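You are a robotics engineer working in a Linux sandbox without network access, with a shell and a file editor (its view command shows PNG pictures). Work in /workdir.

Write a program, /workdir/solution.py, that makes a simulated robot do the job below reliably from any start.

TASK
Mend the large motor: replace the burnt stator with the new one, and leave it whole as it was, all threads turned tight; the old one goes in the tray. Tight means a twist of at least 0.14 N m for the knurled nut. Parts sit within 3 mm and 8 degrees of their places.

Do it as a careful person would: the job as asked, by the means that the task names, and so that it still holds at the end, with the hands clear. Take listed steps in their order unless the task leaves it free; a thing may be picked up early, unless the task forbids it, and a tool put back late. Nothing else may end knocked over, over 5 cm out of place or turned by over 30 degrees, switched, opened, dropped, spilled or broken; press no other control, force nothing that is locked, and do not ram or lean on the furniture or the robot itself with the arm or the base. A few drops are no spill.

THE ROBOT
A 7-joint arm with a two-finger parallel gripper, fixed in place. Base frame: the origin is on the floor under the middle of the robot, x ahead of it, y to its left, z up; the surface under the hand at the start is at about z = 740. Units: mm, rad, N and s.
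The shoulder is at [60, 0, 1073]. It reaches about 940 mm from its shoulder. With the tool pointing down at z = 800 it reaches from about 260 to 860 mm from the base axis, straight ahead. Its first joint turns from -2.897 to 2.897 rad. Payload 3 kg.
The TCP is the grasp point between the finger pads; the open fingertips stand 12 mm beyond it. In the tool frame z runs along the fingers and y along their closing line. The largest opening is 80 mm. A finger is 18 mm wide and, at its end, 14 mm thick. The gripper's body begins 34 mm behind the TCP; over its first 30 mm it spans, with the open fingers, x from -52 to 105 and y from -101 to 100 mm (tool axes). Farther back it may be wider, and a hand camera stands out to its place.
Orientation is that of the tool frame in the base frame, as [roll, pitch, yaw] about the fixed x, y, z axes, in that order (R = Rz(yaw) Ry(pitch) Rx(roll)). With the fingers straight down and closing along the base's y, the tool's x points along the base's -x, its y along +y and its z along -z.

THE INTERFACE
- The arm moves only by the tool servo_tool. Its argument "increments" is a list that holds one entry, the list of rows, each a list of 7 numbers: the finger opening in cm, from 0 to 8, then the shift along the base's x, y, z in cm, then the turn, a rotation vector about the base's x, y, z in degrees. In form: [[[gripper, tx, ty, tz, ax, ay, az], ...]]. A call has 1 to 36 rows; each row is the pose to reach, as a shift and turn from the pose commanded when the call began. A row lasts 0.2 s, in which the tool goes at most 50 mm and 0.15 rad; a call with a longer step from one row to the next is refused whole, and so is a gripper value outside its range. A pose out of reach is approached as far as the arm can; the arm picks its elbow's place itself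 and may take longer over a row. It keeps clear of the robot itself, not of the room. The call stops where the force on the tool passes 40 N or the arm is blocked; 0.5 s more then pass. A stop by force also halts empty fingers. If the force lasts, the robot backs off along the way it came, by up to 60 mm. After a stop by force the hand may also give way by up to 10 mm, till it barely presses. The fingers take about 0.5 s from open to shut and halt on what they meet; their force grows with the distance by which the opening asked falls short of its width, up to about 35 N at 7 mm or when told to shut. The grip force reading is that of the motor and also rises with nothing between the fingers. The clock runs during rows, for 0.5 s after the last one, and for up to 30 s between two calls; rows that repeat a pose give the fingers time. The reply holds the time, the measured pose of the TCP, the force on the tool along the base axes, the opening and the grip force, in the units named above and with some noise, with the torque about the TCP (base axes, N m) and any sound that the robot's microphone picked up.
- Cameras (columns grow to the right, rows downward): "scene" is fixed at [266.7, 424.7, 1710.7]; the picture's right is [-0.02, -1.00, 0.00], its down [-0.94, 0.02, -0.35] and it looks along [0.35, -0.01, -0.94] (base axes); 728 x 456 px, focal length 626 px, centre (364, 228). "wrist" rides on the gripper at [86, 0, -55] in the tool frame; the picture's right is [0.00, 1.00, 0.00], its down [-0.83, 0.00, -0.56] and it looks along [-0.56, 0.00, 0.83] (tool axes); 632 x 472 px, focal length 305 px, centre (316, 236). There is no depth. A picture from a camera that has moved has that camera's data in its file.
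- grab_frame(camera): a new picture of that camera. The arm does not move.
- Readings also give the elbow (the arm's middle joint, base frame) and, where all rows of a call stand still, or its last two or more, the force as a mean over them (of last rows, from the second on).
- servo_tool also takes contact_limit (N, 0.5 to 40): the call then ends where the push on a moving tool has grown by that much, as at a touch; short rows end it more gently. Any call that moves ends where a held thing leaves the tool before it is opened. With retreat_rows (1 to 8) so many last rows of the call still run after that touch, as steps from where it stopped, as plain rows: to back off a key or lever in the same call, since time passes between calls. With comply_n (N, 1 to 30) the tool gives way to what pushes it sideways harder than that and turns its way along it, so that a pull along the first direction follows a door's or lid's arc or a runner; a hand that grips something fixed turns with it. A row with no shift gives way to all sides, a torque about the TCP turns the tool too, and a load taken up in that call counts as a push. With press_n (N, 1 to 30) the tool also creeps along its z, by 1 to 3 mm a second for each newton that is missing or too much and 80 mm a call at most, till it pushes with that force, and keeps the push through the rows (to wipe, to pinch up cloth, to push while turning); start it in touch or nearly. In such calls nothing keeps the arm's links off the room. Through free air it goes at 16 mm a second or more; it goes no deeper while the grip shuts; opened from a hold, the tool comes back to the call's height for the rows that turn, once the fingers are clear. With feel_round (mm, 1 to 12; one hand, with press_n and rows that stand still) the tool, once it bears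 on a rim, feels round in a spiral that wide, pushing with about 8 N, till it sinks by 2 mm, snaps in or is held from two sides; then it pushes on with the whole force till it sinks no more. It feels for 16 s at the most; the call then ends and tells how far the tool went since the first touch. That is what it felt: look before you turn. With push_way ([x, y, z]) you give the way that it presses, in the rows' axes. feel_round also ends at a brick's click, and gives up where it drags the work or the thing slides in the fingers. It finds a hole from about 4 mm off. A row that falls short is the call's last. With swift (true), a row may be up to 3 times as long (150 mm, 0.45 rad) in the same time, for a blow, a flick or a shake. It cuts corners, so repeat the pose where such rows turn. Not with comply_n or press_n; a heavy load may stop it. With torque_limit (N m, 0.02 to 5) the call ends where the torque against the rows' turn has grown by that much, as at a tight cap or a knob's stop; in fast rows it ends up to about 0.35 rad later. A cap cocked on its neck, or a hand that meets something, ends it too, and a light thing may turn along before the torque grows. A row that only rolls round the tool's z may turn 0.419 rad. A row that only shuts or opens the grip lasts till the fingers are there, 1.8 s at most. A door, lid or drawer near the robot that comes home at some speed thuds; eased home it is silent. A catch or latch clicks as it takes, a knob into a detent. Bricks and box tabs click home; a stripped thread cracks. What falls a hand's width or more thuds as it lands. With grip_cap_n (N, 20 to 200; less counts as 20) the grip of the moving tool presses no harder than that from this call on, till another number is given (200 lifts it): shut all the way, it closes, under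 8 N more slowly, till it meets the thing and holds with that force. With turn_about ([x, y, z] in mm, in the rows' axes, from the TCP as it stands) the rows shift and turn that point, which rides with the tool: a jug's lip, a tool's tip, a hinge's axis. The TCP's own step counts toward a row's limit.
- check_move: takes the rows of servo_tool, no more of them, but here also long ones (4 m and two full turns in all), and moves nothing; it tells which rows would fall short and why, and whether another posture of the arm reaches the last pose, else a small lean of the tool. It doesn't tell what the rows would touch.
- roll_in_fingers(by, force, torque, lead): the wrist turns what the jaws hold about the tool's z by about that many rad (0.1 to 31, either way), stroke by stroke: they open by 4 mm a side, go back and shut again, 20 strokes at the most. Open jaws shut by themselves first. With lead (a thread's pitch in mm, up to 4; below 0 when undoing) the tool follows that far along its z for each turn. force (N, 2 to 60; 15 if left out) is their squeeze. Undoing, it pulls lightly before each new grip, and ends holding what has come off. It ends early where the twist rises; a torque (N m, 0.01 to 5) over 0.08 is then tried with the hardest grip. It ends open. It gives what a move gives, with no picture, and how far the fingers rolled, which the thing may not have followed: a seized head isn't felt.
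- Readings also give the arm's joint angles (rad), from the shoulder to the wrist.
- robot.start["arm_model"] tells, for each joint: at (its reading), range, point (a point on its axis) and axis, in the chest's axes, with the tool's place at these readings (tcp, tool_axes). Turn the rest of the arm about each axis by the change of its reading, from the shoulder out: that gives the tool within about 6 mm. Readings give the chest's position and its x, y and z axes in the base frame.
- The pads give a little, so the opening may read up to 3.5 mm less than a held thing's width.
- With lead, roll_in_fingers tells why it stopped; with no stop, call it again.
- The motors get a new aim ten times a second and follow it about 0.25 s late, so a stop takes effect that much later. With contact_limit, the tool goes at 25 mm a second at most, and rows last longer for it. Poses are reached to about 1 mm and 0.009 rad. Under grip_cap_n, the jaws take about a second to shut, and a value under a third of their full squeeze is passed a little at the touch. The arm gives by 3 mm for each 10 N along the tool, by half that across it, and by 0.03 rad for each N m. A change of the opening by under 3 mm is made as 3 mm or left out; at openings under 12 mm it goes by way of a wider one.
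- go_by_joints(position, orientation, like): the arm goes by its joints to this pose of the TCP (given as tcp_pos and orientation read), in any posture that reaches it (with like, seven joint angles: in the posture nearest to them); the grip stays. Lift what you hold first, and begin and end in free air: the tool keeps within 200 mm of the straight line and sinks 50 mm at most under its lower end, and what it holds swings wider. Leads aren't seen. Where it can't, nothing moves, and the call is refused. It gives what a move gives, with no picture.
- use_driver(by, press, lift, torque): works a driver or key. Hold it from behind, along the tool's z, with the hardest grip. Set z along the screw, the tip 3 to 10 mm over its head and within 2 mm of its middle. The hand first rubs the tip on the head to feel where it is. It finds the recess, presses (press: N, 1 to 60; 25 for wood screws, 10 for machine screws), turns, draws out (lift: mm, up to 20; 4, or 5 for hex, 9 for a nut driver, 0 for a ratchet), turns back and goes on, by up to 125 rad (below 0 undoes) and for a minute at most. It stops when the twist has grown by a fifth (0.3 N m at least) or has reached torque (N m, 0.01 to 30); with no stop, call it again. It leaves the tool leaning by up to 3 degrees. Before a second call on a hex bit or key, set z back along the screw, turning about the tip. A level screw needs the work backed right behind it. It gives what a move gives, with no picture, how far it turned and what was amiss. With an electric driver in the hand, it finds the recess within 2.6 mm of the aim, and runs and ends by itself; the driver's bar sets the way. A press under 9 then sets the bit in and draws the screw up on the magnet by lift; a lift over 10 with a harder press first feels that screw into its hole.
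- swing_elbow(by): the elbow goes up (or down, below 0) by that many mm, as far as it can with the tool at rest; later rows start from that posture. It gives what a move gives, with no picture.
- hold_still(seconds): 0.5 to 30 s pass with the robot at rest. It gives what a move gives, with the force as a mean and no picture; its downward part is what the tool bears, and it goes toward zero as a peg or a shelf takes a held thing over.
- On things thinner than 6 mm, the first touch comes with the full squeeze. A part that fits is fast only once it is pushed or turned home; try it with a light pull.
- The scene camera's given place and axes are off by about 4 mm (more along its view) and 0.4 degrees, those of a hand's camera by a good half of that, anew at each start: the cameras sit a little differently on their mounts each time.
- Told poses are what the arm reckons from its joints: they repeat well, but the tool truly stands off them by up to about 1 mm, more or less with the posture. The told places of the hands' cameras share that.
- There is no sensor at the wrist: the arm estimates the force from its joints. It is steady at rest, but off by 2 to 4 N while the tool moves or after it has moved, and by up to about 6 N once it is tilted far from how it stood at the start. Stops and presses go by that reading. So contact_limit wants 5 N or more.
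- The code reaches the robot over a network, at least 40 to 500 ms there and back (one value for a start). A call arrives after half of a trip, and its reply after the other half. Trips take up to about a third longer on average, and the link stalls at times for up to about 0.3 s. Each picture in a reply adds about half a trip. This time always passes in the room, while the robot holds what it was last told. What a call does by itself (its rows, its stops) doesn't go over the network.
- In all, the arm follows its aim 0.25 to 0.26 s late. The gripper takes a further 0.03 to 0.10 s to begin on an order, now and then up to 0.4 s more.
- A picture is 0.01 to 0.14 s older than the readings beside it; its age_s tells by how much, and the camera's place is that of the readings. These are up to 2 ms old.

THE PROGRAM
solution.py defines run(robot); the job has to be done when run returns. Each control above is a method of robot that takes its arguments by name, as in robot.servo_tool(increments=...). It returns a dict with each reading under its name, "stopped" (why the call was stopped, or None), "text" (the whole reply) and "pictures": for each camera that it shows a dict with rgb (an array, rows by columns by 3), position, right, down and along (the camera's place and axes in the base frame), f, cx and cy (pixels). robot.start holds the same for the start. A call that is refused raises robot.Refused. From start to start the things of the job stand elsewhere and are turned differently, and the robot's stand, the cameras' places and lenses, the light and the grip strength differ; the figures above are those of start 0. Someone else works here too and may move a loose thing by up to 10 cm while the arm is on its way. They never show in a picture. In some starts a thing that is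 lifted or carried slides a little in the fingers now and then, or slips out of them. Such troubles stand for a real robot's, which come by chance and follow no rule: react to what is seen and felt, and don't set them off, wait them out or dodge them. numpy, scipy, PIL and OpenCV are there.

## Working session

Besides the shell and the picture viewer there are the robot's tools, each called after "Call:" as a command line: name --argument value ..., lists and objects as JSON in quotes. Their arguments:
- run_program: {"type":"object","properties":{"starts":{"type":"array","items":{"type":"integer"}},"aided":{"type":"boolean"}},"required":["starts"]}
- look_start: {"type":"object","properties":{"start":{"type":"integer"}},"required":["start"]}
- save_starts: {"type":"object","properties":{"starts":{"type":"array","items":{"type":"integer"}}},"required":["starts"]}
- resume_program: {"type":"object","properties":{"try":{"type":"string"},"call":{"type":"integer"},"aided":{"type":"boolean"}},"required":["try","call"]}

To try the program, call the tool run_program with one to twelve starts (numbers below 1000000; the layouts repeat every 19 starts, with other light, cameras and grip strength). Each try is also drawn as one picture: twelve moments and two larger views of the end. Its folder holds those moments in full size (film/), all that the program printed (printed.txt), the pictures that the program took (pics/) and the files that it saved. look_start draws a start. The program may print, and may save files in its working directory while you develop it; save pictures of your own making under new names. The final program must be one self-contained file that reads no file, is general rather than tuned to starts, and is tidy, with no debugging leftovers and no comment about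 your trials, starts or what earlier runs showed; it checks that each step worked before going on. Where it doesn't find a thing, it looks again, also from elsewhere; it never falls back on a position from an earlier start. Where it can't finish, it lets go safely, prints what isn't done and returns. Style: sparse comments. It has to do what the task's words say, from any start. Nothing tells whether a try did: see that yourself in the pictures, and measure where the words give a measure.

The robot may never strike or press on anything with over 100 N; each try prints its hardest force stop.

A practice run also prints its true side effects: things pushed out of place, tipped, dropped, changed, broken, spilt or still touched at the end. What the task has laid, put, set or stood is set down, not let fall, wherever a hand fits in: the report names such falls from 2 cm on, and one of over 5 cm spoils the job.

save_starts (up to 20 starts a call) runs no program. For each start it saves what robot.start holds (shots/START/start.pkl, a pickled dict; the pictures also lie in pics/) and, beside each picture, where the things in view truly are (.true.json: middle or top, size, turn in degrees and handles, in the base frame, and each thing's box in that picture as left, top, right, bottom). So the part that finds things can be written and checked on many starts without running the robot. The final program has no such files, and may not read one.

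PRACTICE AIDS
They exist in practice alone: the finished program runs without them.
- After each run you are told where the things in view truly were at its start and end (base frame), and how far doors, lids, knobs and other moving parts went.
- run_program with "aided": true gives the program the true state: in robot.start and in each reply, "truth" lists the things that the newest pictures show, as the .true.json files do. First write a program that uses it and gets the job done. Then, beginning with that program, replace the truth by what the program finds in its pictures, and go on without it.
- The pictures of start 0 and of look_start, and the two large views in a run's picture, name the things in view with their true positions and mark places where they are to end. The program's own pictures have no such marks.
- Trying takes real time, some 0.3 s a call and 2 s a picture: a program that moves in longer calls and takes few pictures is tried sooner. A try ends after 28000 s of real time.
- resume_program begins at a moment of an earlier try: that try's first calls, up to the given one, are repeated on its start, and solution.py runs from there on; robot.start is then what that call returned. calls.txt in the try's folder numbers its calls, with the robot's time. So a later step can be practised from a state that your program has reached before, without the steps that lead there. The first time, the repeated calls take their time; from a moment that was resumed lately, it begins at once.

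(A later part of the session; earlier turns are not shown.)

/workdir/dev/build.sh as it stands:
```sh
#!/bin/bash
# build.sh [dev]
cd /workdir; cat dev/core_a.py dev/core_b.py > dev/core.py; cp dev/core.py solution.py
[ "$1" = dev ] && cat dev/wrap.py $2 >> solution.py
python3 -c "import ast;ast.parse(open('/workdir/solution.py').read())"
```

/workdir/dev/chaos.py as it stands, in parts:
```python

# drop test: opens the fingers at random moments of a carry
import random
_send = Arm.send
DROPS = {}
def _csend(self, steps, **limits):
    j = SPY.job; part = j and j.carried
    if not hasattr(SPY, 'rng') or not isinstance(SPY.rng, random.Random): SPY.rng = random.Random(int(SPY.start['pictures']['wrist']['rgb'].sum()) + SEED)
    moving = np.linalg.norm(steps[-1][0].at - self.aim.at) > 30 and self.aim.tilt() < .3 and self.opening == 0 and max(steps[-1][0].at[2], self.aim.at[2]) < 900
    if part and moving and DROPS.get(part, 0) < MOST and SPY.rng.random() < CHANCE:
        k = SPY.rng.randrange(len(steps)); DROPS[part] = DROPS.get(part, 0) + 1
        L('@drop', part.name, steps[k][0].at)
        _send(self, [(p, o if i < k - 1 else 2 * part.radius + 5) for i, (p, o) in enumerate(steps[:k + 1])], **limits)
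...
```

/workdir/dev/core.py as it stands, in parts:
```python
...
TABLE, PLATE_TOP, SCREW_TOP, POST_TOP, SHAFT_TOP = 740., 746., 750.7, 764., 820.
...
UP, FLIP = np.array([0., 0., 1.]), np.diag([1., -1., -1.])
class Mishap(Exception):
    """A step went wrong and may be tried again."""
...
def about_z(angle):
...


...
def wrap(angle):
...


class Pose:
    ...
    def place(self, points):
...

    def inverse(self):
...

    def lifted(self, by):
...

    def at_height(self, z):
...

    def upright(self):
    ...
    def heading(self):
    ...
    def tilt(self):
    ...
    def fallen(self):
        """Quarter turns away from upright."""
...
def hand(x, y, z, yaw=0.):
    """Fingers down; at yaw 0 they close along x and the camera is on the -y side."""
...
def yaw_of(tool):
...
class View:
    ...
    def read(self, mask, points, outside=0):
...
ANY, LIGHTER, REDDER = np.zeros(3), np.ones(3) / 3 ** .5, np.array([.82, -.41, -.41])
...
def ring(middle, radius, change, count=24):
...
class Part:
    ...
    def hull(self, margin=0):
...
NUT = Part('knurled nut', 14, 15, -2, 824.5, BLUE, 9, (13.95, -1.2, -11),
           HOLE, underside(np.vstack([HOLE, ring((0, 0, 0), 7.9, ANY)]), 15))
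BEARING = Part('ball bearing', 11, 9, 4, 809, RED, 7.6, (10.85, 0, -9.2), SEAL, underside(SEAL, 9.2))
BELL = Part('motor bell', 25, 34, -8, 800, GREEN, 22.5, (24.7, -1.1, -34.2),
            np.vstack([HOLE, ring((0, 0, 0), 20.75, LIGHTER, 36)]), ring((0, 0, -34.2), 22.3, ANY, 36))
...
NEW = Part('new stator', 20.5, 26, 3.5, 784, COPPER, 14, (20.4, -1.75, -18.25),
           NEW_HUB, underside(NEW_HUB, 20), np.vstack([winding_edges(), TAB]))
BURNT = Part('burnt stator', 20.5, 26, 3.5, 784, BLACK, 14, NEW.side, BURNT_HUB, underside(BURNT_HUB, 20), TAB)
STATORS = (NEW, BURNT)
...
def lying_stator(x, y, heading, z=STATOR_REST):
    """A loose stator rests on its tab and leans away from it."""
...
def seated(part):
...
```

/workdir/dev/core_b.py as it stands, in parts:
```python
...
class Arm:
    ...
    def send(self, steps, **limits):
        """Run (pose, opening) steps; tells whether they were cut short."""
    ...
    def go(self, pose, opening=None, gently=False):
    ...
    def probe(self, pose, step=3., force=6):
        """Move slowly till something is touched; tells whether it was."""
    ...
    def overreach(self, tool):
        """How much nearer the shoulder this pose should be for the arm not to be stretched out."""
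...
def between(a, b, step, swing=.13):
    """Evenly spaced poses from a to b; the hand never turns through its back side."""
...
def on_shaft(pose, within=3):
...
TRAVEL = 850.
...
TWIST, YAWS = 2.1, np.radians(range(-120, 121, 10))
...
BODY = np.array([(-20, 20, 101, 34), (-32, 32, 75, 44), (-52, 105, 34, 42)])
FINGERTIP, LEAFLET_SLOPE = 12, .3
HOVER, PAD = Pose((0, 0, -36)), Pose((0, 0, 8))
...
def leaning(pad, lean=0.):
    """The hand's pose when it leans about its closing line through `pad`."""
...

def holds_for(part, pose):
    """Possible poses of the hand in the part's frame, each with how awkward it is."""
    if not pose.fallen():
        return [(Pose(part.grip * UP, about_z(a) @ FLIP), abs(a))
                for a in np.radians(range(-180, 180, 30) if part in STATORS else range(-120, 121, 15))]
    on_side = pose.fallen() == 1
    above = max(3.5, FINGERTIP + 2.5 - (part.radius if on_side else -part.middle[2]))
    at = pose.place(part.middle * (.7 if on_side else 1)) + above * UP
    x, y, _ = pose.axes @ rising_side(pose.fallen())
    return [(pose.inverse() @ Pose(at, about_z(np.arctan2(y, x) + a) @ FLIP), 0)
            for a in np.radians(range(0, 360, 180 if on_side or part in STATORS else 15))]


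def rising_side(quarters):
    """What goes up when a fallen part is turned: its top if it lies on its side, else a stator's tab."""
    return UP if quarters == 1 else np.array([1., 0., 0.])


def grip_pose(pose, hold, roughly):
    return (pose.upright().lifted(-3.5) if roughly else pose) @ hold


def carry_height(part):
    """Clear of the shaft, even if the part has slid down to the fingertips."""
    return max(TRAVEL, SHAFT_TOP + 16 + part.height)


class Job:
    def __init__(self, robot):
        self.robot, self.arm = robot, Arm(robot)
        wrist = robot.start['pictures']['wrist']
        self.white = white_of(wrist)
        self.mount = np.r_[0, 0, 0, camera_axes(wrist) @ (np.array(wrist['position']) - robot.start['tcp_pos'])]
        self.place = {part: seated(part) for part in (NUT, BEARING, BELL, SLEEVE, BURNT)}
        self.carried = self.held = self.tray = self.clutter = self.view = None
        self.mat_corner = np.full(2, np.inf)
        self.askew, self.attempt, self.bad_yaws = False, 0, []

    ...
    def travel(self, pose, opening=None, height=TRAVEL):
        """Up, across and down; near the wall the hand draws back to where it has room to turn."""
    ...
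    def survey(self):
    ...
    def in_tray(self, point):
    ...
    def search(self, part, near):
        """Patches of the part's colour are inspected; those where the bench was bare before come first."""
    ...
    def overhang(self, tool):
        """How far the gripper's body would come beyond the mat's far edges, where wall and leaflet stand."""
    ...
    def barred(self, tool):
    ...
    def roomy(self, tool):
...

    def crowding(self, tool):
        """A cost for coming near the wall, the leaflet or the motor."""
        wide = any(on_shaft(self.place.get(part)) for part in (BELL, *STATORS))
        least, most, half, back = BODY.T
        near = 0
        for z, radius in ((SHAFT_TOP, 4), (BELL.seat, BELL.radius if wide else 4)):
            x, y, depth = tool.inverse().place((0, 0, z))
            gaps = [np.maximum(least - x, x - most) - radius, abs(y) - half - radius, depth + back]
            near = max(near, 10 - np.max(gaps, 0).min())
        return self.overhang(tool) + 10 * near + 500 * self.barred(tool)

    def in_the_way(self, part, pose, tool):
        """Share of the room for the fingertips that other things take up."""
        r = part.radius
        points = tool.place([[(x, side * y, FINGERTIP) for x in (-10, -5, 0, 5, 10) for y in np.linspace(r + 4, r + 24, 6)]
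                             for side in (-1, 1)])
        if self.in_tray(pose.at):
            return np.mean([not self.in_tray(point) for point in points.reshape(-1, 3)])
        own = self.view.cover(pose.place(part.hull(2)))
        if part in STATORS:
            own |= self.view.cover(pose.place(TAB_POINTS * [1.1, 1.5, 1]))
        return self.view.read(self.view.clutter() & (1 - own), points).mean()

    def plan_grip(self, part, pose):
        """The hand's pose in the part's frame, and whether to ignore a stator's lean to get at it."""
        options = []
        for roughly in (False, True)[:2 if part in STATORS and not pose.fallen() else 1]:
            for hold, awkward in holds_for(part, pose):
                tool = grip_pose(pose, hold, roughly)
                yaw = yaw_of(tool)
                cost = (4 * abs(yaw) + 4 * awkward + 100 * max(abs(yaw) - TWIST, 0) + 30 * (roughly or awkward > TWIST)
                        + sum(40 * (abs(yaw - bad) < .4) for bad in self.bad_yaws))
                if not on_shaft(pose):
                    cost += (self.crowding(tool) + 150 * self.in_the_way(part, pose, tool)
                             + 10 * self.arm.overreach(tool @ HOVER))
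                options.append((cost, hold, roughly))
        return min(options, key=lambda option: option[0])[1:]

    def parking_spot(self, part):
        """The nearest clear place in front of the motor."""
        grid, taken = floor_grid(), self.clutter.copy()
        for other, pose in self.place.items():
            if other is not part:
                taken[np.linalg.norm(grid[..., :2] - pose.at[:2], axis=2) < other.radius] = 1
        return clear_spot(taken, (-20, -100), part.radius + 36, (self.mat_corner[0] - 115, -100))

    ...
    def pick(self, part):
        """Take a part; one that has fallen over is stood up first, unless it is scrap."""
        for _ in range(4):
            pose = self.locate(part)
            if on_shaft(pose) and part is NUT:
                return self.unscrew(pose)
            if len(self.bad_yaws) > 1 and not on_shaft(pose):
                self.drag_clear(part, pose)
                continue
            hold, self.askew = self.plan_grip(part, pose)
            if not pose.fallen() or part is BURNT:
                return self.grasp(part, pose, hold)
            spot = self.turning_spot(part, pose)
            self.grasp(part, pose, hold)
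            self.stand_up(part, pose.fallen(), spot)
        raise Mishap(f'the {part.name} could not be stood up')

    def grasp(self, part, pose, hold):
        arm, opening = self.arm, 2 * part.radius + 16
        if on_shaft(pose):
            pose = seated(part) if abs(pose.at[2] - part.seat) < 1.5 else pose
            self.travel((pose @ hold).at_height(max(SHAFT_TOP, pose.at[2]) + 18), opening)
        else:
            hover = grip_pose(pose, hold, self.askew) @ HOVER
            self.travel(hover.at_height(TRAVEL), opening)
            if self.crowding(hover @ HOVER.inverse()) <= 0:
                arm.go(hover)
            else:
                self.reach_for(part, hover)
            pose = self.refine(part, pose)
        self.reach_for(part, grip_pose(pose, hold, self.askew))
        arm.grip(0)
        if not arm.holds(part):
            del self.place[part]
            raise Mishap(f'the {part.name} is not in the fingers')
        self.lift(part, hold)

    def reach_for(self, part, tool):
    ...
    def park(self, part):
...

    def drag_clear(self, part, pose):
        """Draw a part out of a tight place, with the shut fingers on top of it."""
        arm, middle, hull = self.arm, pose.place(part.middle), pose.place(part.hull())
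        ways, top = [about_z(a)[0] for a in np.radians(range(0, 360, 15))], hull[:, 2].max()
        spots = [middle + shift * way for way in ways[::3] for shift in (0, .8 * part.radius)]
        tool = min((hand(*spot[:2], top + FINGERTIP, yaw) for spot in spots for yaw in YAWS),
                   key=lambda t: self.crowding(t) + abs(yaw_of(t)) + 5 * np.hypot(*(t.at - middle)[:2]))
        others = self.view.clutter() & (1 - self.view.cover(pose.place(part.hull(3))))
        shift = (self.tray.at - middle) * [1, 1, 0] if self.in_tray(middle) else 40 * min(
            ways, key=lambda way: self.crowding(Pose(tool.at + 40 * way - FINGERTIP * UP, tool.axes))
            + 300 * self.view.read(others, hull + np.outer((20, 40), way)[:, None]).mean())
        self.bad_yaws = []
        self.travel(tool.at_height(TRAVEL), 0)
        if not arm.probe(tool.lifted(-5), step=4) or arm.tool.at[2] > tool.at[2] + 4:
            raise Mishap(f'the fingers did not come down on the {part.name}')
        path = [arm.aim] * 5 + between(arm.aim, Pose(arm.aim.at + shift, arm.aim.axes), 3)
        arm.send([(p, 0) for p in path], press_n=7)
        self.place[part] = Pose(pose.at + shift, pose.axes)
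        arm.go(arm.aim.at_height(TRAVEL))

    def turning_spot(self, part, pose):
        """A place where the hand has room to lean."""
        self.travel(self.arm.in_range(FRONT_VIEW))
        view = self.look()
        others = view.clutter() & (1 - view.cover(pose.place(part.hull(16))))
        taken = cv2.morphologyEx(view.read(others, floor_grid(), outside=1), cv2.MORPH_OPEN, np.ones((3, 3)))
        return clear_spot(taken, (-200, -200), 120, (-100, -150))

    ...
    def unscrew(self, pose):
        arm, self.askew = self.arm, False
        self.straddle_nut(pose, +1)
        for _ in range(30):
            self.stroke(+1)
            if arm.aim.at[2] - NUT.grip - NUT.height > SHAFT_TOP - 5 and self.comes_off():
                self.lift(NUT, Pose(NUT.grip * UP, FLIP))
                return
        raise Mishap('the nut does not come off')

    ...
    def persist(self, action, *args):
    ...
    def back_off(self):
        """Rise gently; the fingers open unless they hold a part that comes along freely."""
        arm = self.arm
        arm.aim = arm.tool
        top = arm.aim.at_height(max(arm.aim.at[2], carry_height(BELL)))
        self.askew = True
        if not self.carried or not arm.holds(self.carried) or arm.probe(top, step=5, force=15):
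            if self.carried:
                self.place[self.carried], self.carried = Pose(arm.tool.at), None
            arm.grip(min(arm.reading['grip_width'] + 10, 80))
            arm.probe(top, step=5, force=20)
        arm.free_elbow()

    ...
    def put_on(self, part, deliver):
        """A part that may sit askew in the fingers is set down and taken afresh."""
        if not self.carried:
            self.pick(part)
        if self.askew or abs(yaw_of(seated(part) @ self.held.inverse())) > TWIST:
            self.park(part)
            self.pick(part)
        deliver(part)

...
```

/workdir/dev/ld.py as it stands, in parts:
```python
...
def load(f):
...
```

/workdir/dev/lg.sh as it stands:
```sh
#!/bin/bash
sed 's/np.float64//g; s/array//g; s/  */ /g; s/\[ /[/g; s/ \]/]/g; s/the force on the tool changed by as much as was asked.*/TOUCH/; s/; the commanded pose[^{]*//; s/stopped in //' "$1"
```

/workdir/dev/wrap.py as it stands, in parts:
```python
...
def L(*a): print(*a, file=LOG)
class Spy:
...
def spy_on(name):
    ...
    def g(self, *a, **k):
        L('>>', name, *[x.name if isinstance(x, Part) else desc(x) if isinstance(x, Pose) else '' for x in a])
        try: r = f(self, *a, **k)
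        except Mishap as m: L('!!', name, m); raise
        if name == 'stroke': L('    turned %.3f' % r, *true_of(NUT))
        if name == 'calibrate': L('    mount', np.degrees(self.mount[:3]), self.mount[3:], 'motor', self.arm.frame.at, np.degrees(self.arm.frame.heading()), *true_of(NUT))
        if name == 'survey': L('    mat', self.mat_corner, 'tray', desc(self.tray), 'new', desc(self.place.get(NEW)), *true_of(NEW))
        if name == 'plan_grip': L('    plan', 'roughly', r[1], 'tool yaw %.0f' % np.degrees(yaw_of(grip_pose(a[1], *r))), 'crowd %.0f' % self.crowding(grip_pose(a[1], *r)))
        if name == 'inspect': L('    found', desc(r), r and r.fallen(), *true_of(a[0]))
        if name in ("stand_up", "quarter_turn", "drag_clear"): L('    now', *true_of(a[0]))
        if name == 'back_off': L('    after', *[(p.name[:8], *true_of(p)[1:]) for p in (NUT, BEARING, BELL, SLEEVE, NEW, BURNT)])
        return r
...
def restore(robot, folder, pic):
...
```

```bash
cd /workdir; dev/lg.sh runs/029_start2/log.txt | grep -v "^ fit\|pic v\|after\|>> back\|>> pick\|>> loc\|^!! pick" | cut -c1-190 | head -70
```

```text
>> survey
1 563.4 servo [-19.2 -130.3 1000.7] yaw -0.4 tilt 0.1 F [2.4 1.3 0.1] Tz 0.13 w 9.9 elb -103 
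 mat [218. 204.] tray (([119.76, -20.1 , 744.]), 'hd 68.2 tilt 0.0') new (([-222.19, -66.84, 763.4]), 'hd 0.0 tilt 0.0') true c [0. -7.6 771.] yaw 0 tilt 0
>> inspect knurled nut 
3 566.3 servo [17.8 -86.8 850.4] yaw -0.2 tilt 0.2 F [1.8 -0.1 0.6] Tz 0.1 w 9.9 elb -96 
 found (([16.88, -61.59, 755.]), 'hd -90.0 tilt 0.0') 0 true c [16.6 -62. 747.] yaw 72 tilt 0
>> drag_clear knurled nut (([16.88, -61.59, 755.]), 'hd -90.0 tilt 0.0')
5 568.8 servo [17.1 -61.3 849.9] yaw 19.7 tilt 0.3 F [1.7 -0.4 -0.8] Tz 0.17 w 0.0 elb -86 
6 574.2 servo {'conta': 6} [17.3 -61.5 767.5] yaw 19.6 tilt 0.2 F [0.3 0.3 2.] Tz 0.04 w 0.0 elb -78 row 24: TOUCH
7 578.7 servo {'press': 7} [51.7 -81.5 764.1] yaw 19.6 tilt 0.3 F [1.1 0.3 1.] Tz 0.1 w 0.0 elb -63 
8 580.5 servo [52.9 -81.6 850.2] yaw 19.6 tilt 0.2 F [1.3 0.4 0.7] Tz 0.04 w 0.0 elb -70 
9 581.6 servo [51.2 -81. 849.9] yaw 19.6 tilt 0.2 F [2. 0.8 0.9] Tz 0.14 w 0.0 elb -70 
 now true c [22.2 -64.8 747.] yaw 73 tilt 0
>> inspect knurled nut 
10 583.1 servo [50.4 -106.7 850.] yaw -0.2 tilt 0.0 F [0.4 0.5 0.2] Tz 0.11 w 0.0 elb -79 
 found (([23.24, -63.76, 755.]), 'hd -90.0 tilt 0.0') 0 true c [22.2 -64.8 747.] yaw 73 tilt 0
>> drag_clear knurled nut (([23.24, -63.76, 755.]), 'hd -90.0 tilt 0.0')
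12 585.5 servo [22.9 -63.6 849.9] yaw 10.2 tilt 0.2 F [0.1 0.9 -0.6] Tz 0.19 w 0.0 elb -82 
13 590.9 servo {'conta': 6} [22.4 -62.9 767.5] yaw 10.1 tilt 0.2 F [1.1 0.6 0.2] Tz 0.1 w 0.0 elb -78 row 23: TOUCH
14 595.4 servo {'press': 7} [58. -83.2 764.7] yaw 10.0 tilt 0.1 F [1.2 0.4 3.8] Tz 0.13 w 0.0 elb -61 
15 597.1 servo [57.1 -83. 849.3] yaw 10.1 tilt 0.2 F [0.8 0.8 -0.7] Tz 0.06 w 0.0 elb -70 
 now true c [27.9 -67.6 747.] yaw 71 tilt 0
>> inspect knurled nut 
16 598.4 servo [57.1 -109. 848.6] yaw 0.0 tilt 0.1 F [-0.2 1.8 -1.1] Tz 0.15 w 0.0 elb -74 
17 599.5 servo [58.3 -108.5 850.3] yaw 0.2 tilt 0.1 F [-0.4 0.8 -0.9] Tz -0.01 w 0.0 elb -74 
 found (([28.43, -66.19, 755.]), 'hd -90.0 tilt 0.0') 0 true c [27.9 -67.6 747.] yaw 71 tilt 0
>> drag_clear knurled nut (([28.43, -66.19, 755.]), 'hd -90.0 tilt 0.0')
19 602.0 servo [28.7 -65.5 849.9] yaw 0.2 tilt 0.0 F [1.5 0.4 0.8] Tz 0.01 w 0.0 elb -82 
20 607.6 servo {'conta': 6} [28.7 -65.1 767.4] yaw 0.2 tilt 0.0 F [1. 0.1 0.8] Tz -0.01 w 0.0 elb -78 row 24: TOUCH
22 613.6 servo [52.2 -88.8 850.5] yaw 0.2 tilt 0.2 F [0.8 -0.1 0.] Tz 0.04 w 0.0 elb -75 
 now true c [28.6 -66.8 747.] yaw 62 tilt 0
>> inspect knurled nut 
23 614.9 servo [56.8 -119.2 850.8] yaw 0.2 tilt 0.2 F [-0.1 0.8 0.4] Tz 0.18 w 0.0 elb -74 
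 found (([29.16, -65.82, 755.]), 'hd -90.0 tilt 0.0') 0 true c [28.6 -66.8 747.] yaw 62 tilt 0
```

```bash
cd /workdir; python3 - <<'E'
import re
p='dev/core_b.py'; s=open(p).read()
def rep(a,b,n=1):
    global s
    assert s.count(a)==n,(a,s.count(a))
    s=s.replace(a,b)
def block(start,end,new):
    global s
    i=s.index(start); j=s.index(end,i)
    s=s[:i]+new+s[j:]
block('def holds_for','def rising_side','''def holds_for(part, pose):
    """Possible poses of the hand in the part's frame, each with whether it is fit for mounting the part."""
    if not pose.fallen():
        angles = np.radians(range(-180, 180, 30 if part in STATORS else 15))
        square = [Pose(part.grip * UP, about_z(a) @ FLIP) for a in angles]
        level = pose.inverse() @ pose.upright().lifted(-3.5 if part in STATORS else 2)
        return ([(hold, abs(a) < TWIST) for hold, a in zip(square, angles)]
                + [(leaning(level @ hold @ PAD, lean), False) for hold in square for lean in (0, -.26, .26)])
    on_side = pose.fallen() == 1
    above = max(3.5, FINGERTIP + 2.5 - (part.radius if on_side else -part.middle[2]))
    at = pose.place(part.middle * (.7 if on_side else 1)) + above * UP
    x, y, _ = pose.axes @ rising_side(pose.fallen())
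    return [(pose.inverse() @ Pose(at, about_z(np.arctan2(y, x) + a) @ FLIP), False)
            for a in np.radians(range(0, 360, 180 if on_side or part in STATORS else 15))]


''')
block('def grip_pose','def carry_height','')
block('    def crowding','    def in_the_way','''    def crowding(self, tool):
        """A cost for bringing the gripper's body near the wall, the leaflet, the shaft or a part."""
        rims = [ring(SHAFT_TOP * UP, 4, ANY)] + [ring(pose.at, part.radius, ANY) for part, pose in self.place.items()]
        x, y, depth = tool.inverse().place(np.vstack(rims)[:, :3]).T[..., None]
        least, most, half, back = BODY.T
        gap = np.max([least - x, x - most, abs(y) - half, depth + back], 0).min()
        return self.overhang(tool) + 10 * max(8 - gap, 0) + 500 * self.barred(tool)

''')
block('    def plan_grip','    def parking_spot','''    def plan_grip(self, part, pose):
        def cost(option):
            hold, square = option
            tool = pose @ hold
            yaw = yaw_of(tool)
            effort = (4 * abs(yaw) + 100 * max(abs(yaw) - TWIST, 0) + sum(40 * (abs(yaw - bad) < .4) for bad in self.bad_yaws)
                      + (4 * abs(hold.heading()) if square else 40 + 40 * tool.tilt()))
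            return effort if on_shaft(pose) else (effort + self.crowding(tool) + 150 * self.in_the_way(part, pose, tool)
                                                  + 10 * self.arm.overreach(tool @ HOVER))

        return min(holds_for(part, pose), key=cost)

''')
rep('''            if len(self.bad_yaws) > 1 and not on_shaft(pose):
                self.drag_clear(part, pose)
                continue
            hold, self.askew = self.plan_grip(part, pose)
''','''            if self.bad_yaws and self.in_tray(pose.at):
                self.drag_to_middle(part, pose)
                continue
            hold, self.square = self.plan_grip(part, pose)
''')
rep("could not be stood up","could not be brought to stand free")
rep("hover = grip_pose(pose, hold, self.askew) @ HOVER","hover = pose @ hold @ HOVER")
rep("if self.crowding(hover @ HOVER.inverse()) <= 0:","if self.crowding(pose @ hold) <= 0:")
rep("self.reach_for(part, grip_pose(pose, hold, self.askew))","self.reach_for(part, pose @ hold)")
block('    def drag_clear','    def turning_spot','''    def drag_to_middle(self, part, pose):
        """Draw a part out of the tray's corner, with the shut fingers on top of it."""
        arm, middle, top = self.arm, pose.place(part.middle), pose.place(part.hull())[:, 2].max()
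        tool = min((hand(*middle[:2], top + FINGERTIP, yaw) for yaw in YAWS),
                   key=lambda t: self.crowding(t) + abs(yaw_of(t)))
        self.bad_yaws = []
        self.travel(tool.at_height(TRAVEL), 0)
        if not arm.probe(tool.lifted(-8), step=4):
            raise Mishap(f'the fingers did not come down on the {part.name}')
        goal = Pose((*self.roomy(self.tray).at[:2], arm.aim.at[2]), arm.aim.axes)
        arm.send([(p, 0) for p in [arm.aim] * 5 + between(arm.aim, goal, 3)], press_n=6)
        arm.go(arm.aim.at_height(TRAVEL))

''')
rep("self.askew, self.attempt, self.bad_yaws = False, 0, []","self.square, self.attempt, self.bad_yaws = False, 0, []")
rep("arm, self.askew = self.arm, False","arm, self.square = self.arm, True")
rep("        self.askew = True\n","        self.square = False\n")
rep("        if self.askew or abs(yaw_of(seated(part) @ self.held.inverse())) > TWIST:\n","        if not self.square:\n")
open(p,'w').write(s)
p='dev/wrap.py'; s=open(p).read()
s=s.replace("drag_clear","drag_to_middle")
rep("""L('    plan', 'roughly', r[1], 'tool yaw %.0f' % np.degrees(yaw_of(grip_pose(a[1], *r))), 'crowd %.0f' % self.crowding(grip_pose(a[1], *r)))""",
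"""L('    plan', 'square', r[1], 'tool yaw %.0f tilt %.0f' % (np.degrees(yaw_of(a[1] @ r[0])), np.degrees((a[1] @ r[0]).tilt())), 'crowd %.0f' % self.crowding(a[1] @ r[0]))""")
open(p,'w').write(s)
E
grep -n "askew\|grip_pose\|roughly" dev/core_b.py; sed -n '/def put_on/,/def let_go/p' dev/core_b.py
```

```text
838:        """A part that may sit askew in the fingers is set down and taken afresh."""
    def put_on(self, part, deliver):
        """A part that may sit askew in the fingers is set down and taken afresh."""
        if not self.carried:
            self.pick(part)
        if not self.square:
            self.park(part)
            self.pick(part)
        deliver(part)

    def let_go(self):
```

```bash
cd /workdir; python3 - <<'E'
p='dev/core_b.py'; s=open(p).read()
def rep(a,b,n=1):
    global s
    assert s.count(a)==n,(a,s.count(a))
    s=s.replace(a,b)
def block(start,end,new):
    global s
    i=s.index(start); j=s.index(end,i)
    s=s[:i]+new+s[j:]
block('    def drag_to_middle','    def turning_spot','''    def drag_to_middle(self, part, pose):
        """Draw a part out of the tray's corner, with the shut fingers on top of it."""
        arm, z = self.arm, pose.place(part.hull())[:, 2].max() + FINGERTIP
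        first, last = min(([hand(x, y, z, yaw) for x, y, _ in (pose.place(part.middle), self.tray.at)] for yaw in YAWS),
                          key=lambda ends: sum(self.crowding(t) + abs(yaw_of(t)) for t in ends))
        self.bad_yaws = []
        self.travel(first.at_height(TRAVEL), 0)
        if self.barred(last) or not arm.probe(first.lifted(-8), step=4):
            raise Mishap(f'the {part.name} could not be drawn clear')
        arm.send([(p, 0) for p in [arm.aim] * 5 + between(arm.aim, last.at_height(arm.aim.at[2]), 3)], press_n=6)
        arm.go(arm.aim.at_height(TRAVEL))

''')
block('    def put_on','    def let_go','''    def put_on(self, part, deliver):
        """A part that may sit askew in the fingers is set down and taken afresh."""
        for _ in range(3):
            if not self.carried:
                self.pick(part)
            if self.square:
                return deliver(part)
            self.park(part)
        raise Mishap(f'the {part.name} could not be gripped squarely')

''')
rep("100 * max(abs(yaw) - TWIST, 0)","400 * max(abs(yaw) - TWIST, 0)")
open(p,'w').write(s)
E
cat dev/core_a.py dev/core_b.py > dev/core.py
cat > dev/t13.py <<'E'
from ld import *
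import time
def fake(v,mat,tray,place):
    j=Job.__new__(Job); j.arm=Arm.__new__(Arm); j.arm.frame=v.F; j.view=v; j.mat_corner=np.array(mat,float); j.tray=tray; j.place=place; j.bad_yaws=[]; return j
seen=set()
for lg in sorted(glob.glob('runs/01[78]_*/log.txt')+['runs/014_start0/log.txt']):
    T=open(lg).read(); L=T.split('\n'); m=re.search(r'mat \[(\S+) (\S+)\]',T)
    for i,l in enumerate(L):
        if l.startswith('>> plan_grip new stator') and m:
            pic=[re.search(r'pic (v\d+)',t) for t in L[:i] if 'pic v' in t][-1][1]
            v=load(lg[:-7]+pic+'.pkl'); g=re.search(r"\[(.*?)\]\), 'hd (\S+) ",l); at=np.array(g[1].split(','),float)
            pose=lying_stator(*at[:2],np.radians(float(g[2])))
            j=fake(v,m.groups(),None,{NEW:pose}); t=time.time(); h,sq=j.plan_grip(NEW,pose); tool=pose@h
            print(lg[5:-8],at[:2].round(),g[2],'sq',sq,'yaw %.0f a %.0f tilt %.0f crowd %.0f way %.2f over %.0f'%(np.degrees(yaw_of(tool)),np.degrees(h.heading()),np.degrees(tool.tilt()),j.crowding(tool),j.in_the_way(NEW,pose,tool),j.arm.overreach(tool@HOVER)),'%.1fs'%(time.time()-t),'| was',L[i+1][9:]); break
v=load('runs/027_start2/v058.pkl')
for at in [(17,-62),(0,-58),(55,30),(-60,0),(10,60),(185,-130),(190,100),(0,195)]:
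    for part in (NUT,BEARING):
        pose=Pose((*at,740+part.height),about_z(-np.pi/2)); j=fake(v,(218,204),None,{BELL:seated(BELL),NEW:seated(NEW),BEARING:seated(BEARING),part:pose}); j.in_the_way=lambda *a:0
        h,sq=j.plan_grip(part,pose); tool=pose@h; print(at,part.name,sq,'yaw %.0f tilt %.0f crowd %.0f'%(np.degrees(yaw_of(tool)),np.degrees(tool.tilt()),j.crowding(tool)),tool.at)
E
python3 dev/t13.py
```

```text
014_start0 [-104.   97.] -106.3 sq True yaw -16 a 0 tilt 10 crowd 0 way 0.00 over 0 0.0s | was (array([-103.57,   96.84,  763.32]), 'hd -106.3 tilt 9.7') tool yaw -16.318484416166815 crowd 0.0
017_start1 [-35.  64.] 57.0 sq True yaw -123 a 90 tilt 10 crowd 1 way 0.00 over 0 0.0s | was (array([-34.82,  63.65, 763.39]), 'hd 57.0 tilt 10.0') tool yaw -122.98892237284772 crowd 20.90839986306264
017_start2 [ -50. -120.] 34.0 sq True yaw 94 a -30 tilt 10 crowd 0 way 0.00 over 0 0.0s | was (array([ -49.85, -120.02,  763.36]), 'hd 34.0 tilt 10.0') tool yaw 93.66272727199564 crowd 0.0
017_start3 [ -54. -103.] -178.6 sq True yaw -58 a 30 tilt 10 crowd 0 way 0.00 over 0 0.0s | was (array([ -53.82, -102.8 ,  763.39]), 'hd -178.6 tilt 9.8') tool yaw -58.26293384050792 crowd 0.0
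017_start4 [-14. 187.] -73.9 sq False yaw -14 a -32 tilt 15 crowd 2 way 0.00 over 0 0.0s | was (array([-14.08, 187.05, 763.34]), 'hd -73.9 tilt 9.8') tool yaw 16.07621017618611 crowd 42.14571483582614
017_start5 [-33. 181.] -178.8 sq True yaw 1 a 90 tilt 10 crowd 12 way 0.00 over 2 0.0s | was (array([-32.58, 181.42, 763.43]), 'hd -178.8 tilt 9.8') tool yaw 1.1888758131185309 crowd 25.122606697552158
017_start7 [-161.  127.] -45.2 sq True yaw 14 a -30 tilt 10 crowd 0 way 0.00 over 0 0.0s | was (array([-161.  ,  127.31,  763.37]), 'hd -45.2 tilt 9.8') tool yaw 14.423825548353483 crowd 0.0
017_start8 [  29. -188.] -117.6 sq True yaw -28 a 0 tilt 10 crowd 0 way 0.00 over 0 0.0s | was (array([  29.18, -187.57,  763.35]), 'hd -117.6 tilt 9.8') tool yaw -27.609114760336094 crowd 0.0
017_start9 [-40.  89.] 154.9 sq True yaw -115 a 0 tilt 10 crowd 0 way 0.00 over 0 0.0s | was (array([-40.45,  88.58, 763.42]), 'hd 154.9 tilt 9.9') tool yaw -115.11471242057596 crowd 0.0
018_start10 [ 20. 114.] 151.7 sq True yaw -88 a 30 tilt 10 crowd 0 way 0.00 over 0 0.0s | was roughly False tool yaw -58 crowd 0
018_start11 [ -85. -107.] -61.6 sq True yaw 28 a 0 tilt 10 crowd 0 way 0.00 over 0 0.0s | was roughly False tool yaw 28 crowd 0
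018_start12 [-130.  -69.] 32.4 sq True yaw 92 a -30 tilt 10 crowd 0 way 0.00 over 0 0.0s | was roughly False tool yaw 92 crowd 0
018_start13 [  39. -162.] 29.4 sq True yaw 89 a -30 tilt 10 crowd 0 way 0.00 over 0 0.0s | was roughly False tool yaw 89 crowd 0
018_start14 [  6. 112.] 163.8 sq True yaw -76 a 30 tilt 10 crowd 0 way 0.00 over 2 0.0s | was roughly False tool yaw -76 crowd 0
018_start15 [-51. 111.] -51.8 sq True yaw 8 a -30 tilt 10 crowd 0 way 0.00 over 0 0.0s | was roughly False tool yaw 8 crowd 0
018_start16 [-27. 110.] -14.4 sq True yaw 45 a -30 tilt 10 crowd 0 way 0.00 over 0 0.0s | was roughly False tool yaw 45 crowd 0
018_start17 [ 76. 148.] -119.6 sq True yaw -30 a 0 tilt 10 crowd 0 way 0.00 over 0 0.0s | was roughly False tool yaw -30 crowd 0
018_start18 [-40. 123.] 155.5 sq True yaw -84 a 30 tilt 10 crowd 0 way 0.00 over 0 0.0s | was roughly False tool yaw -84 crowd 0
018_start4 [-14. 187.] -73.9 sq False yaw -14 a -32 tilt 15 crowd 3 way 0.00 over 0 0.0s | was roughly True tool yaw 16 crowd 21
018_start6 [-155.  -17.] 87.3 sq True yaw 117 a -60 tilt 10 crowd 0 way 0.00 over 0 0.0s | was roughly False tool yaw 117 crowd 0
018_start9 [-41.  89.] 154.8 sq True yaw -115 a 0 tilt 10 crowd 0 way 0.00 over 0 0.0s | was roughly False tool yaw -115 crowd 0
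(17, -62) knurled nut False yaw 0 tilt 15 crowd 0 [ 17.   -64.06 754.73]
(17, -62) ball bearing False yaw 0 tilt 15 crowd 0 [ 17.   -64.06 754.73]
(0, -58) knurled nut False yaw 0 tilt 15 crowd 7 [  0.   -60.06 754.73]
(0, -58) ball bearing False yaw 0 tilt 15 crowd 7 [  0.   -60.06 754.73]
(55, 30) knurled nut False yaw 105 tilt 15 crowd 0 [ 56.99  30.53 754.73]
(55, 30) ball bearing False yaw 105 tilt 15 crowd 0 [ 56.99  30.53 754.73]
(-60, 0) knurled nut False yaw -90 tilt 15 crowd 2 [-62.06  -0.   754.73]
(-60, 0) ball bearing False yaw -90 tilt 15 crowd 2 [-62.06  -0.   754.73]
(10, 60) knurled nut False yaw 45 tilt 15 crowd 50 [  8.55  61.45 754.73]
(10, 60) ball bearing False yaw -60 tilt 15 crowd 48 [ 11.78  61.03 754.73]
(185, -130) knurled nut False yaw -90 tilt 15 crowd 0 [ 182.94 -130.    754.73]
(185, -130) ball bearing False yaw -90 tilt 15 crowd 0 [ 182.94 -130.    754.73]
(190, 100) knurled nut False yaw -60 tilt 15 crowd 525 [188.22  98.97 754.73]
(190, 100) ball bearing False yaw -60 tilt 15 crowd 525 [188.22  98.97 754.73]
(0, 195) knurled nut False yaw 0 tilt 15 crowd 8 [  0.   192.94 754.73]
(0, 195) ball bearing False yaw 0 tilt 15 crowd 8 [  0.   192.94 754.73]
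```

```bash
cd /workdir; cat > dev/e6.py <<'E'

@guarded
def run(robot):
    j = restore(robot, '027_start2', 58)
    j.arm.opening = 10; j.survey()
    j.place = {BELL: seated(BELL), NEW: seated(NEW), BEARING: seated(BEARING), NUT: Pose((17, -62, 755)), BURNT: Pose((105, 15, 760))}
    j.persist(j.take_off, NUT, j.park)
    j.persist(j.take_off, BURNT, j.scrap)
E
dev/build.sh dev dev/e6.py
```

```text
(no output)
```

Call:
resume_program --try "027_start2" --call 302 --aided true

```text
start 2: the program ran to its end; ended at 644 s after 47 calls; force stops 0; side effects: none; picture: runs/030_start2/film.png
truly, at the start (base frame, mm): new stator middle [515.0, 344.0, 752.0], turned 79.0 degrees; motor bell middle [626.0, 395.0, 783.0], turned -45.0 degrees; ball bearing middle [626.0, 395.0, 804.0], turned -45.0 degrees; knurled nut middle [626.0, 395.0, 817.0], turned -45.0 degrees; burnt stator middle [621.0, 390.0, 771.0], turned -45.0 degrees; scrap top [693.0, 292.0, 744.0], turned -67.0 degrees; yellow plug middle [420.0, 522.0, 745.0], turned -45.0 degrees; yellow plug middle [392.0, 550.0, 745.0], turned -45.0 degrees; yellow plug middle [363.0, 578.0, 745.0], turned -45.0 degrees; charging lead middle [493.0, 595.0, 743.0]; charging lead middle [465.0, 623.0, 743.0]; tray middle [693.0, 292.0, 752.0], turned -67.0 degrees; charging lead middle [436.0, 651.0, 743.0]
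truly, at the end (base frame, mm): new stator middle [621.0, 390.0, 771.0], turned -45.0 degrees; spacer sleeve middle [626.0, 396.0, 790.0], turned -45.0 degrees; motor bell middle [626.0, 396.0, 783.0], turned -45.0 degrees; ball bearing middle [626.0, 396.0, 804.0], turned -45.0 degrees; knurled nut middle [532.0, 337.0, 747.0], turned 27.0 degrees; burnt stator middle [699.0, 302.0, 757.0], turned -27.0 degrees; scrap top [701.0, 296.0, 744.0], turned -67.0 degrees; tray middle [701.0, 296.0, 752.0], turned -67.0 degrees; motor leaflet middle [847.0, 617.0, 873.0], turned -45.0 degrees; yellow plug middle [420.0, 522.0, 745.0], turned -45.0 degrees; charging lead middle [493.0, 595.0, 743.0]; yellow plug middle [566.0, 668.0, 745.0], turned -45.0 degrees; yellow plug middle [392.0, 550.0, 745.0], turned -45.0 degrees; charging lead middle [465.0, 623.0, 743.0]; yellow plug middle [537.0, 696.0, 745.0], turned -45.0 degrees; yellow plug middle [363.0, 578.0, 745.0], turned -45.0 degrees
Trying again: the hand did not get to the burnt stator.
```

```bash
cd /workdir; dev/lg.sh runs/030_start2/log.txt | grep -v "^ fit\|pic v\|after\|>> back\|>> pick\|>> loc\|^!! pick" | cut -c1-170 | head -70
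```

```text
>> survey
1 563.4 servo [-19.2 -130.3 1000.7] yaw -0.4 tilt 0.1 F [2.4 1.3 0.1] Tz 0.13 w 9.9 elb -103 
 mat [218. 204.] tray (([119.76, -20.1 , 744.]), 'hd 68.2 tilt 0.0') new (([-222.19, -66.84, 763.4]), 'hd 0.0 tilt 0.0') true c [0. -7.6 771.] yaw 0 tilt 0
>> inspect knurled nut 
3 566.2 servo [17.6 -86.9 849.9] yaw -0.2 tilt 0.2 F [2.1 0.1 0.1] Tz 0.07 w 9.9 elb -96 
 found (([16.92, -61.6 , 755.]), 'hd -90.0 tilt 0.0') 0 true c [16.6 -62. 747.] yaw 72 tilt 0
>> plan_grip knurled nut (([16.92, -61.6 , 755.]), 'hd -90.0 tilt 0.0')
 plan square False tool yaw 0 tilt 15 crowd 0
5 568.5 servo [17.6 -72.7 850.2] yaw -0.1 tilt 15.0 F [2.1 1. 0.] Tz 0.21 w 44.1 elb -84 
6 569.9 servo [17.6 -72.8 790.1] yaw -0.2 tilt 14.9 F [1.1 -0.1 -1.2] Tz 0.14 w 44.1 elb -74 
8 572.7 servo {'conta': 6} [17.5 -64.2 754.7] yaw -0.2 tilt 14.9 F [0.6 0.2 -0.7] Tz 0.22 w 44.1 elb -68 
9 574.2 servo [17.5 -64.2 754.6] yaw -0.2 tilt 14.9 F [0.7 0.1 -0.6] Tz 0.21 w 26.4 elb -68 
10 575.9 servo [17.1 -64.2 851.5] yaw -0.2 tilt 14.9 F [0.8 1.2 -0.9] Tz 0.22 w 26.4 elb -87 
>> park knurled nut
11 577.5 servo [-25.4 -106.7 851.7] yaw -0.2 tilt 0.0 F [0.4 1. -0.9] Tz 0.05 w 26.4 elb -112 
13 579.4 servo [-25.2 -106.2 783.9] yaw -0.2 tilt 0.1 F [1.3 0.3 -0.1] Tz 0.05 w 26.4 elb -109 
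14 582.4 servo {'conta': 6} [-25.3 -105.8 756.4] yaw -0.2 tilt 0.0 F [1.2 -0.5 1.8] Tz 0.24 w 26.4 elb -106 row 12: TOUCH
15 583.9 servo [-25.3 -105.8 756.4] yaw -0.2 tilt 0.0 F [1.2 0.4 0.6] Tz 0.24 w 43.5 elb -106 
16 585.7 servo [-25.1 -106.1 849.7] yaw -0.2 tilt 0.0 F [0.7 1.4 0.] Tz 0.19 w 43.5 elb -109 
>> inspect burnt stator 
17 587.6 servo [105.4 -10.6 874.7] yaw -0.1 tilt 0.2 F [0.4 -0.1 -1.2] Tz 0.01 w 43.5 elb -60 
 found (([106.8 , 16.89, 743.99]), 'hd 128.0 tilt 0.0') 2 true c [102.4 21.9 758.] yaw 38 tilt 179
>> plan_grip burnt stator (([106.8 , 16.89, 743.99]), 'hd 128.0 tilt 0.0')
 plan square False tool yaw 38 tilt 0 crowd 35
19 591.1 servo [106.4 17.1 849.8] yaw 38.0 tilt 0.2 F [1.8 1.1 0.5] Tz 0.06 w 57.4 elb -38 
20 594.4 servo {'conta': 6} [106.4 17. 794.2] yaw 37.9 tilt 0.2 F [1.7 1.4 -0.3] Tz 0.15 w 57.4 elb -33 
22 596.6 servo {'conta': 6} [106.6 17. 777.7] yaw 37.9 tilt 0.5 F [1.5 -1.3 1.5] Tz 0.1 w 57.4 elb -30 row 6: TOUCH
23 598.1 servo [106.6 17. 777.7] yaw 37.9 tilt 0.5 F [1.8 -0.8 0.5] Tz 0.11 w 67.6 elb -30 
24 602.9 servo {'conta': 20} [106.6 16.6 869.8] yaw 37.9 tilt 0.5 F [1.6 0.4 0.9] Tz -0.05 w 67.6 elb -35 
>> inspect burnt stator 
25 604.2 servo [113.2 1. 875.2] yaw 51.8 tilt 0.2 F [0.3 0.4 -0.8] Tz 0.22 w 67.6 elb -29 
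 found (([107.8 , 17.88, 744.03]), 'hd 128.4 tilt 0.0') 2 true c [103.1 22.7 758.] yaw 38 tilt 179
>> drag_to_middle burnt stator (([107.8 , 17.88, 744.03]), 'hd 128.4 tilt 0.0')
27 608.5 servo [107.6 17.7 850.3] yaw -29.9 tilt 0.1 F [1.8 0.4 0.] Tz 0.12 w 0.0 elb -62 
28 613.0 servo {'conta': 6} [107.8 17.9 783.3] yaw -29.8 tilt 0.1 F [0.6 0.4 1.8] Tz 0.14 w 0.0 elb -56 row 19: TOUCH
29 617.5 servo {'press': 6} [119.6 -18.2 782.2] yaw -29.9 tilt 0.6 F [0.1 3.5 6.3] Tz 0.17 w 0.0 elb -54 
30 619.0 servo [119.7 -20.7 846.3] yaw -30.3 tilt 0.1 F [1.2 0.6 -0.6] Tz 0.15 w 0.0 elb -59 
31 620.1 servo [119.4 -18.2 850.] yaw -29.8 tilt 0.3 F [0.8 0.6 -0.3] Tz 0.12 w 0.0 elb -59 
 now true c [115.3 -13.3 757.] yaw 38 tilt 180
>> inspect burnt stator 
32 623.2 servo [113.3 3. 875.5] yaw 51.7 tilt 0.1 F [0.6 -0.2 0.7] Tz 0.01 w 0.0 elb -29 
 found (([120.21, -19.13, 744.02]), 'hd 129.4 tilt 0.0') 2 true c [115.3 -13.3 757.] yaw 38 tilt 180
>> plan_grip burnt stator (([120.21, -19.13, 744.02]), 'hd 129.4 tilt 0.0')
 plan square False tool yaw 39 tilt 0 crowd 0
34 625.7 servo [120.4 -18.3 850.3] yaw 39.5 tilt 0.0 F [0.9 0.9 -0.3] Tz 0.13 w 57.1 elb -30 
35 627.0 servo [120.4 -19. 794.5] yaw 39.6 tilt 0.1 F [-0.1 -0.6 -0.5] Tz 0.17 w 57.1 elb -23 
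37 629.8 servo {'conta': 6} [120.4 -18.1 758.5] yaw 39.6 tilt 0.0 F [0.7 0.9 -0.5] Tz 0.09 w 57.1 elb -19 
38 631.4 servo [120.4 -18.1 758.4] yaw 39.6 tilt 0.0 F [0.8 1. -0.3] Tz 0.06 w 40.3 elb -19 
39 633.3 servo [120.7 -18.8 861.9] yaw 39.6 tilt 0.1 F [1.1 0.7 -2.4] Tz 0.08 w 40.3 elb -28 
>> scrap burnt stator
40 634.9 servo [120.1 -19.7 861.7] yaw 20.3 tilt 0.1 F [2.8 0.2 -1.3] Tz 0.05 w 40.3 elb -39 
42 636.7 servo [119.9 -19.7 791.9] yaw 20.3 tilt 0.1 F [1.6 1.4 -1.7] Tz 0.07 w 40.3 elb -31 
43 640.2 servo {'conta': 6} [119.7 -19.7 758.6] yaw 20.3 tilt 0.1 F [1.3 0.5 0.3] Tz 0.28 w 40.3 elb -27 row 14: TOUCH
44 641.7 servo [119.7 -19.7 758.6] yaw 20.3 tilt 0.1 F [1.5 0.4 0.3] Tz 0.28 w 49.3 elb -27 
45 643.4 servo [119.6 -19.6 849.9] yaw 20.3 tilt 0.1 F [1.5 1.6 0.] Tz 0.06 w 49.3 elb -35 
```

```bash
cd /workdir; sed -i 's/^SEED, MOST, CHANCE = .*/SEED, MOST, CHANCE = 4, 1, .25/' dev/chaos.py; dev/build.sh dev dev/chaos.py
```

```text
(no output)
```

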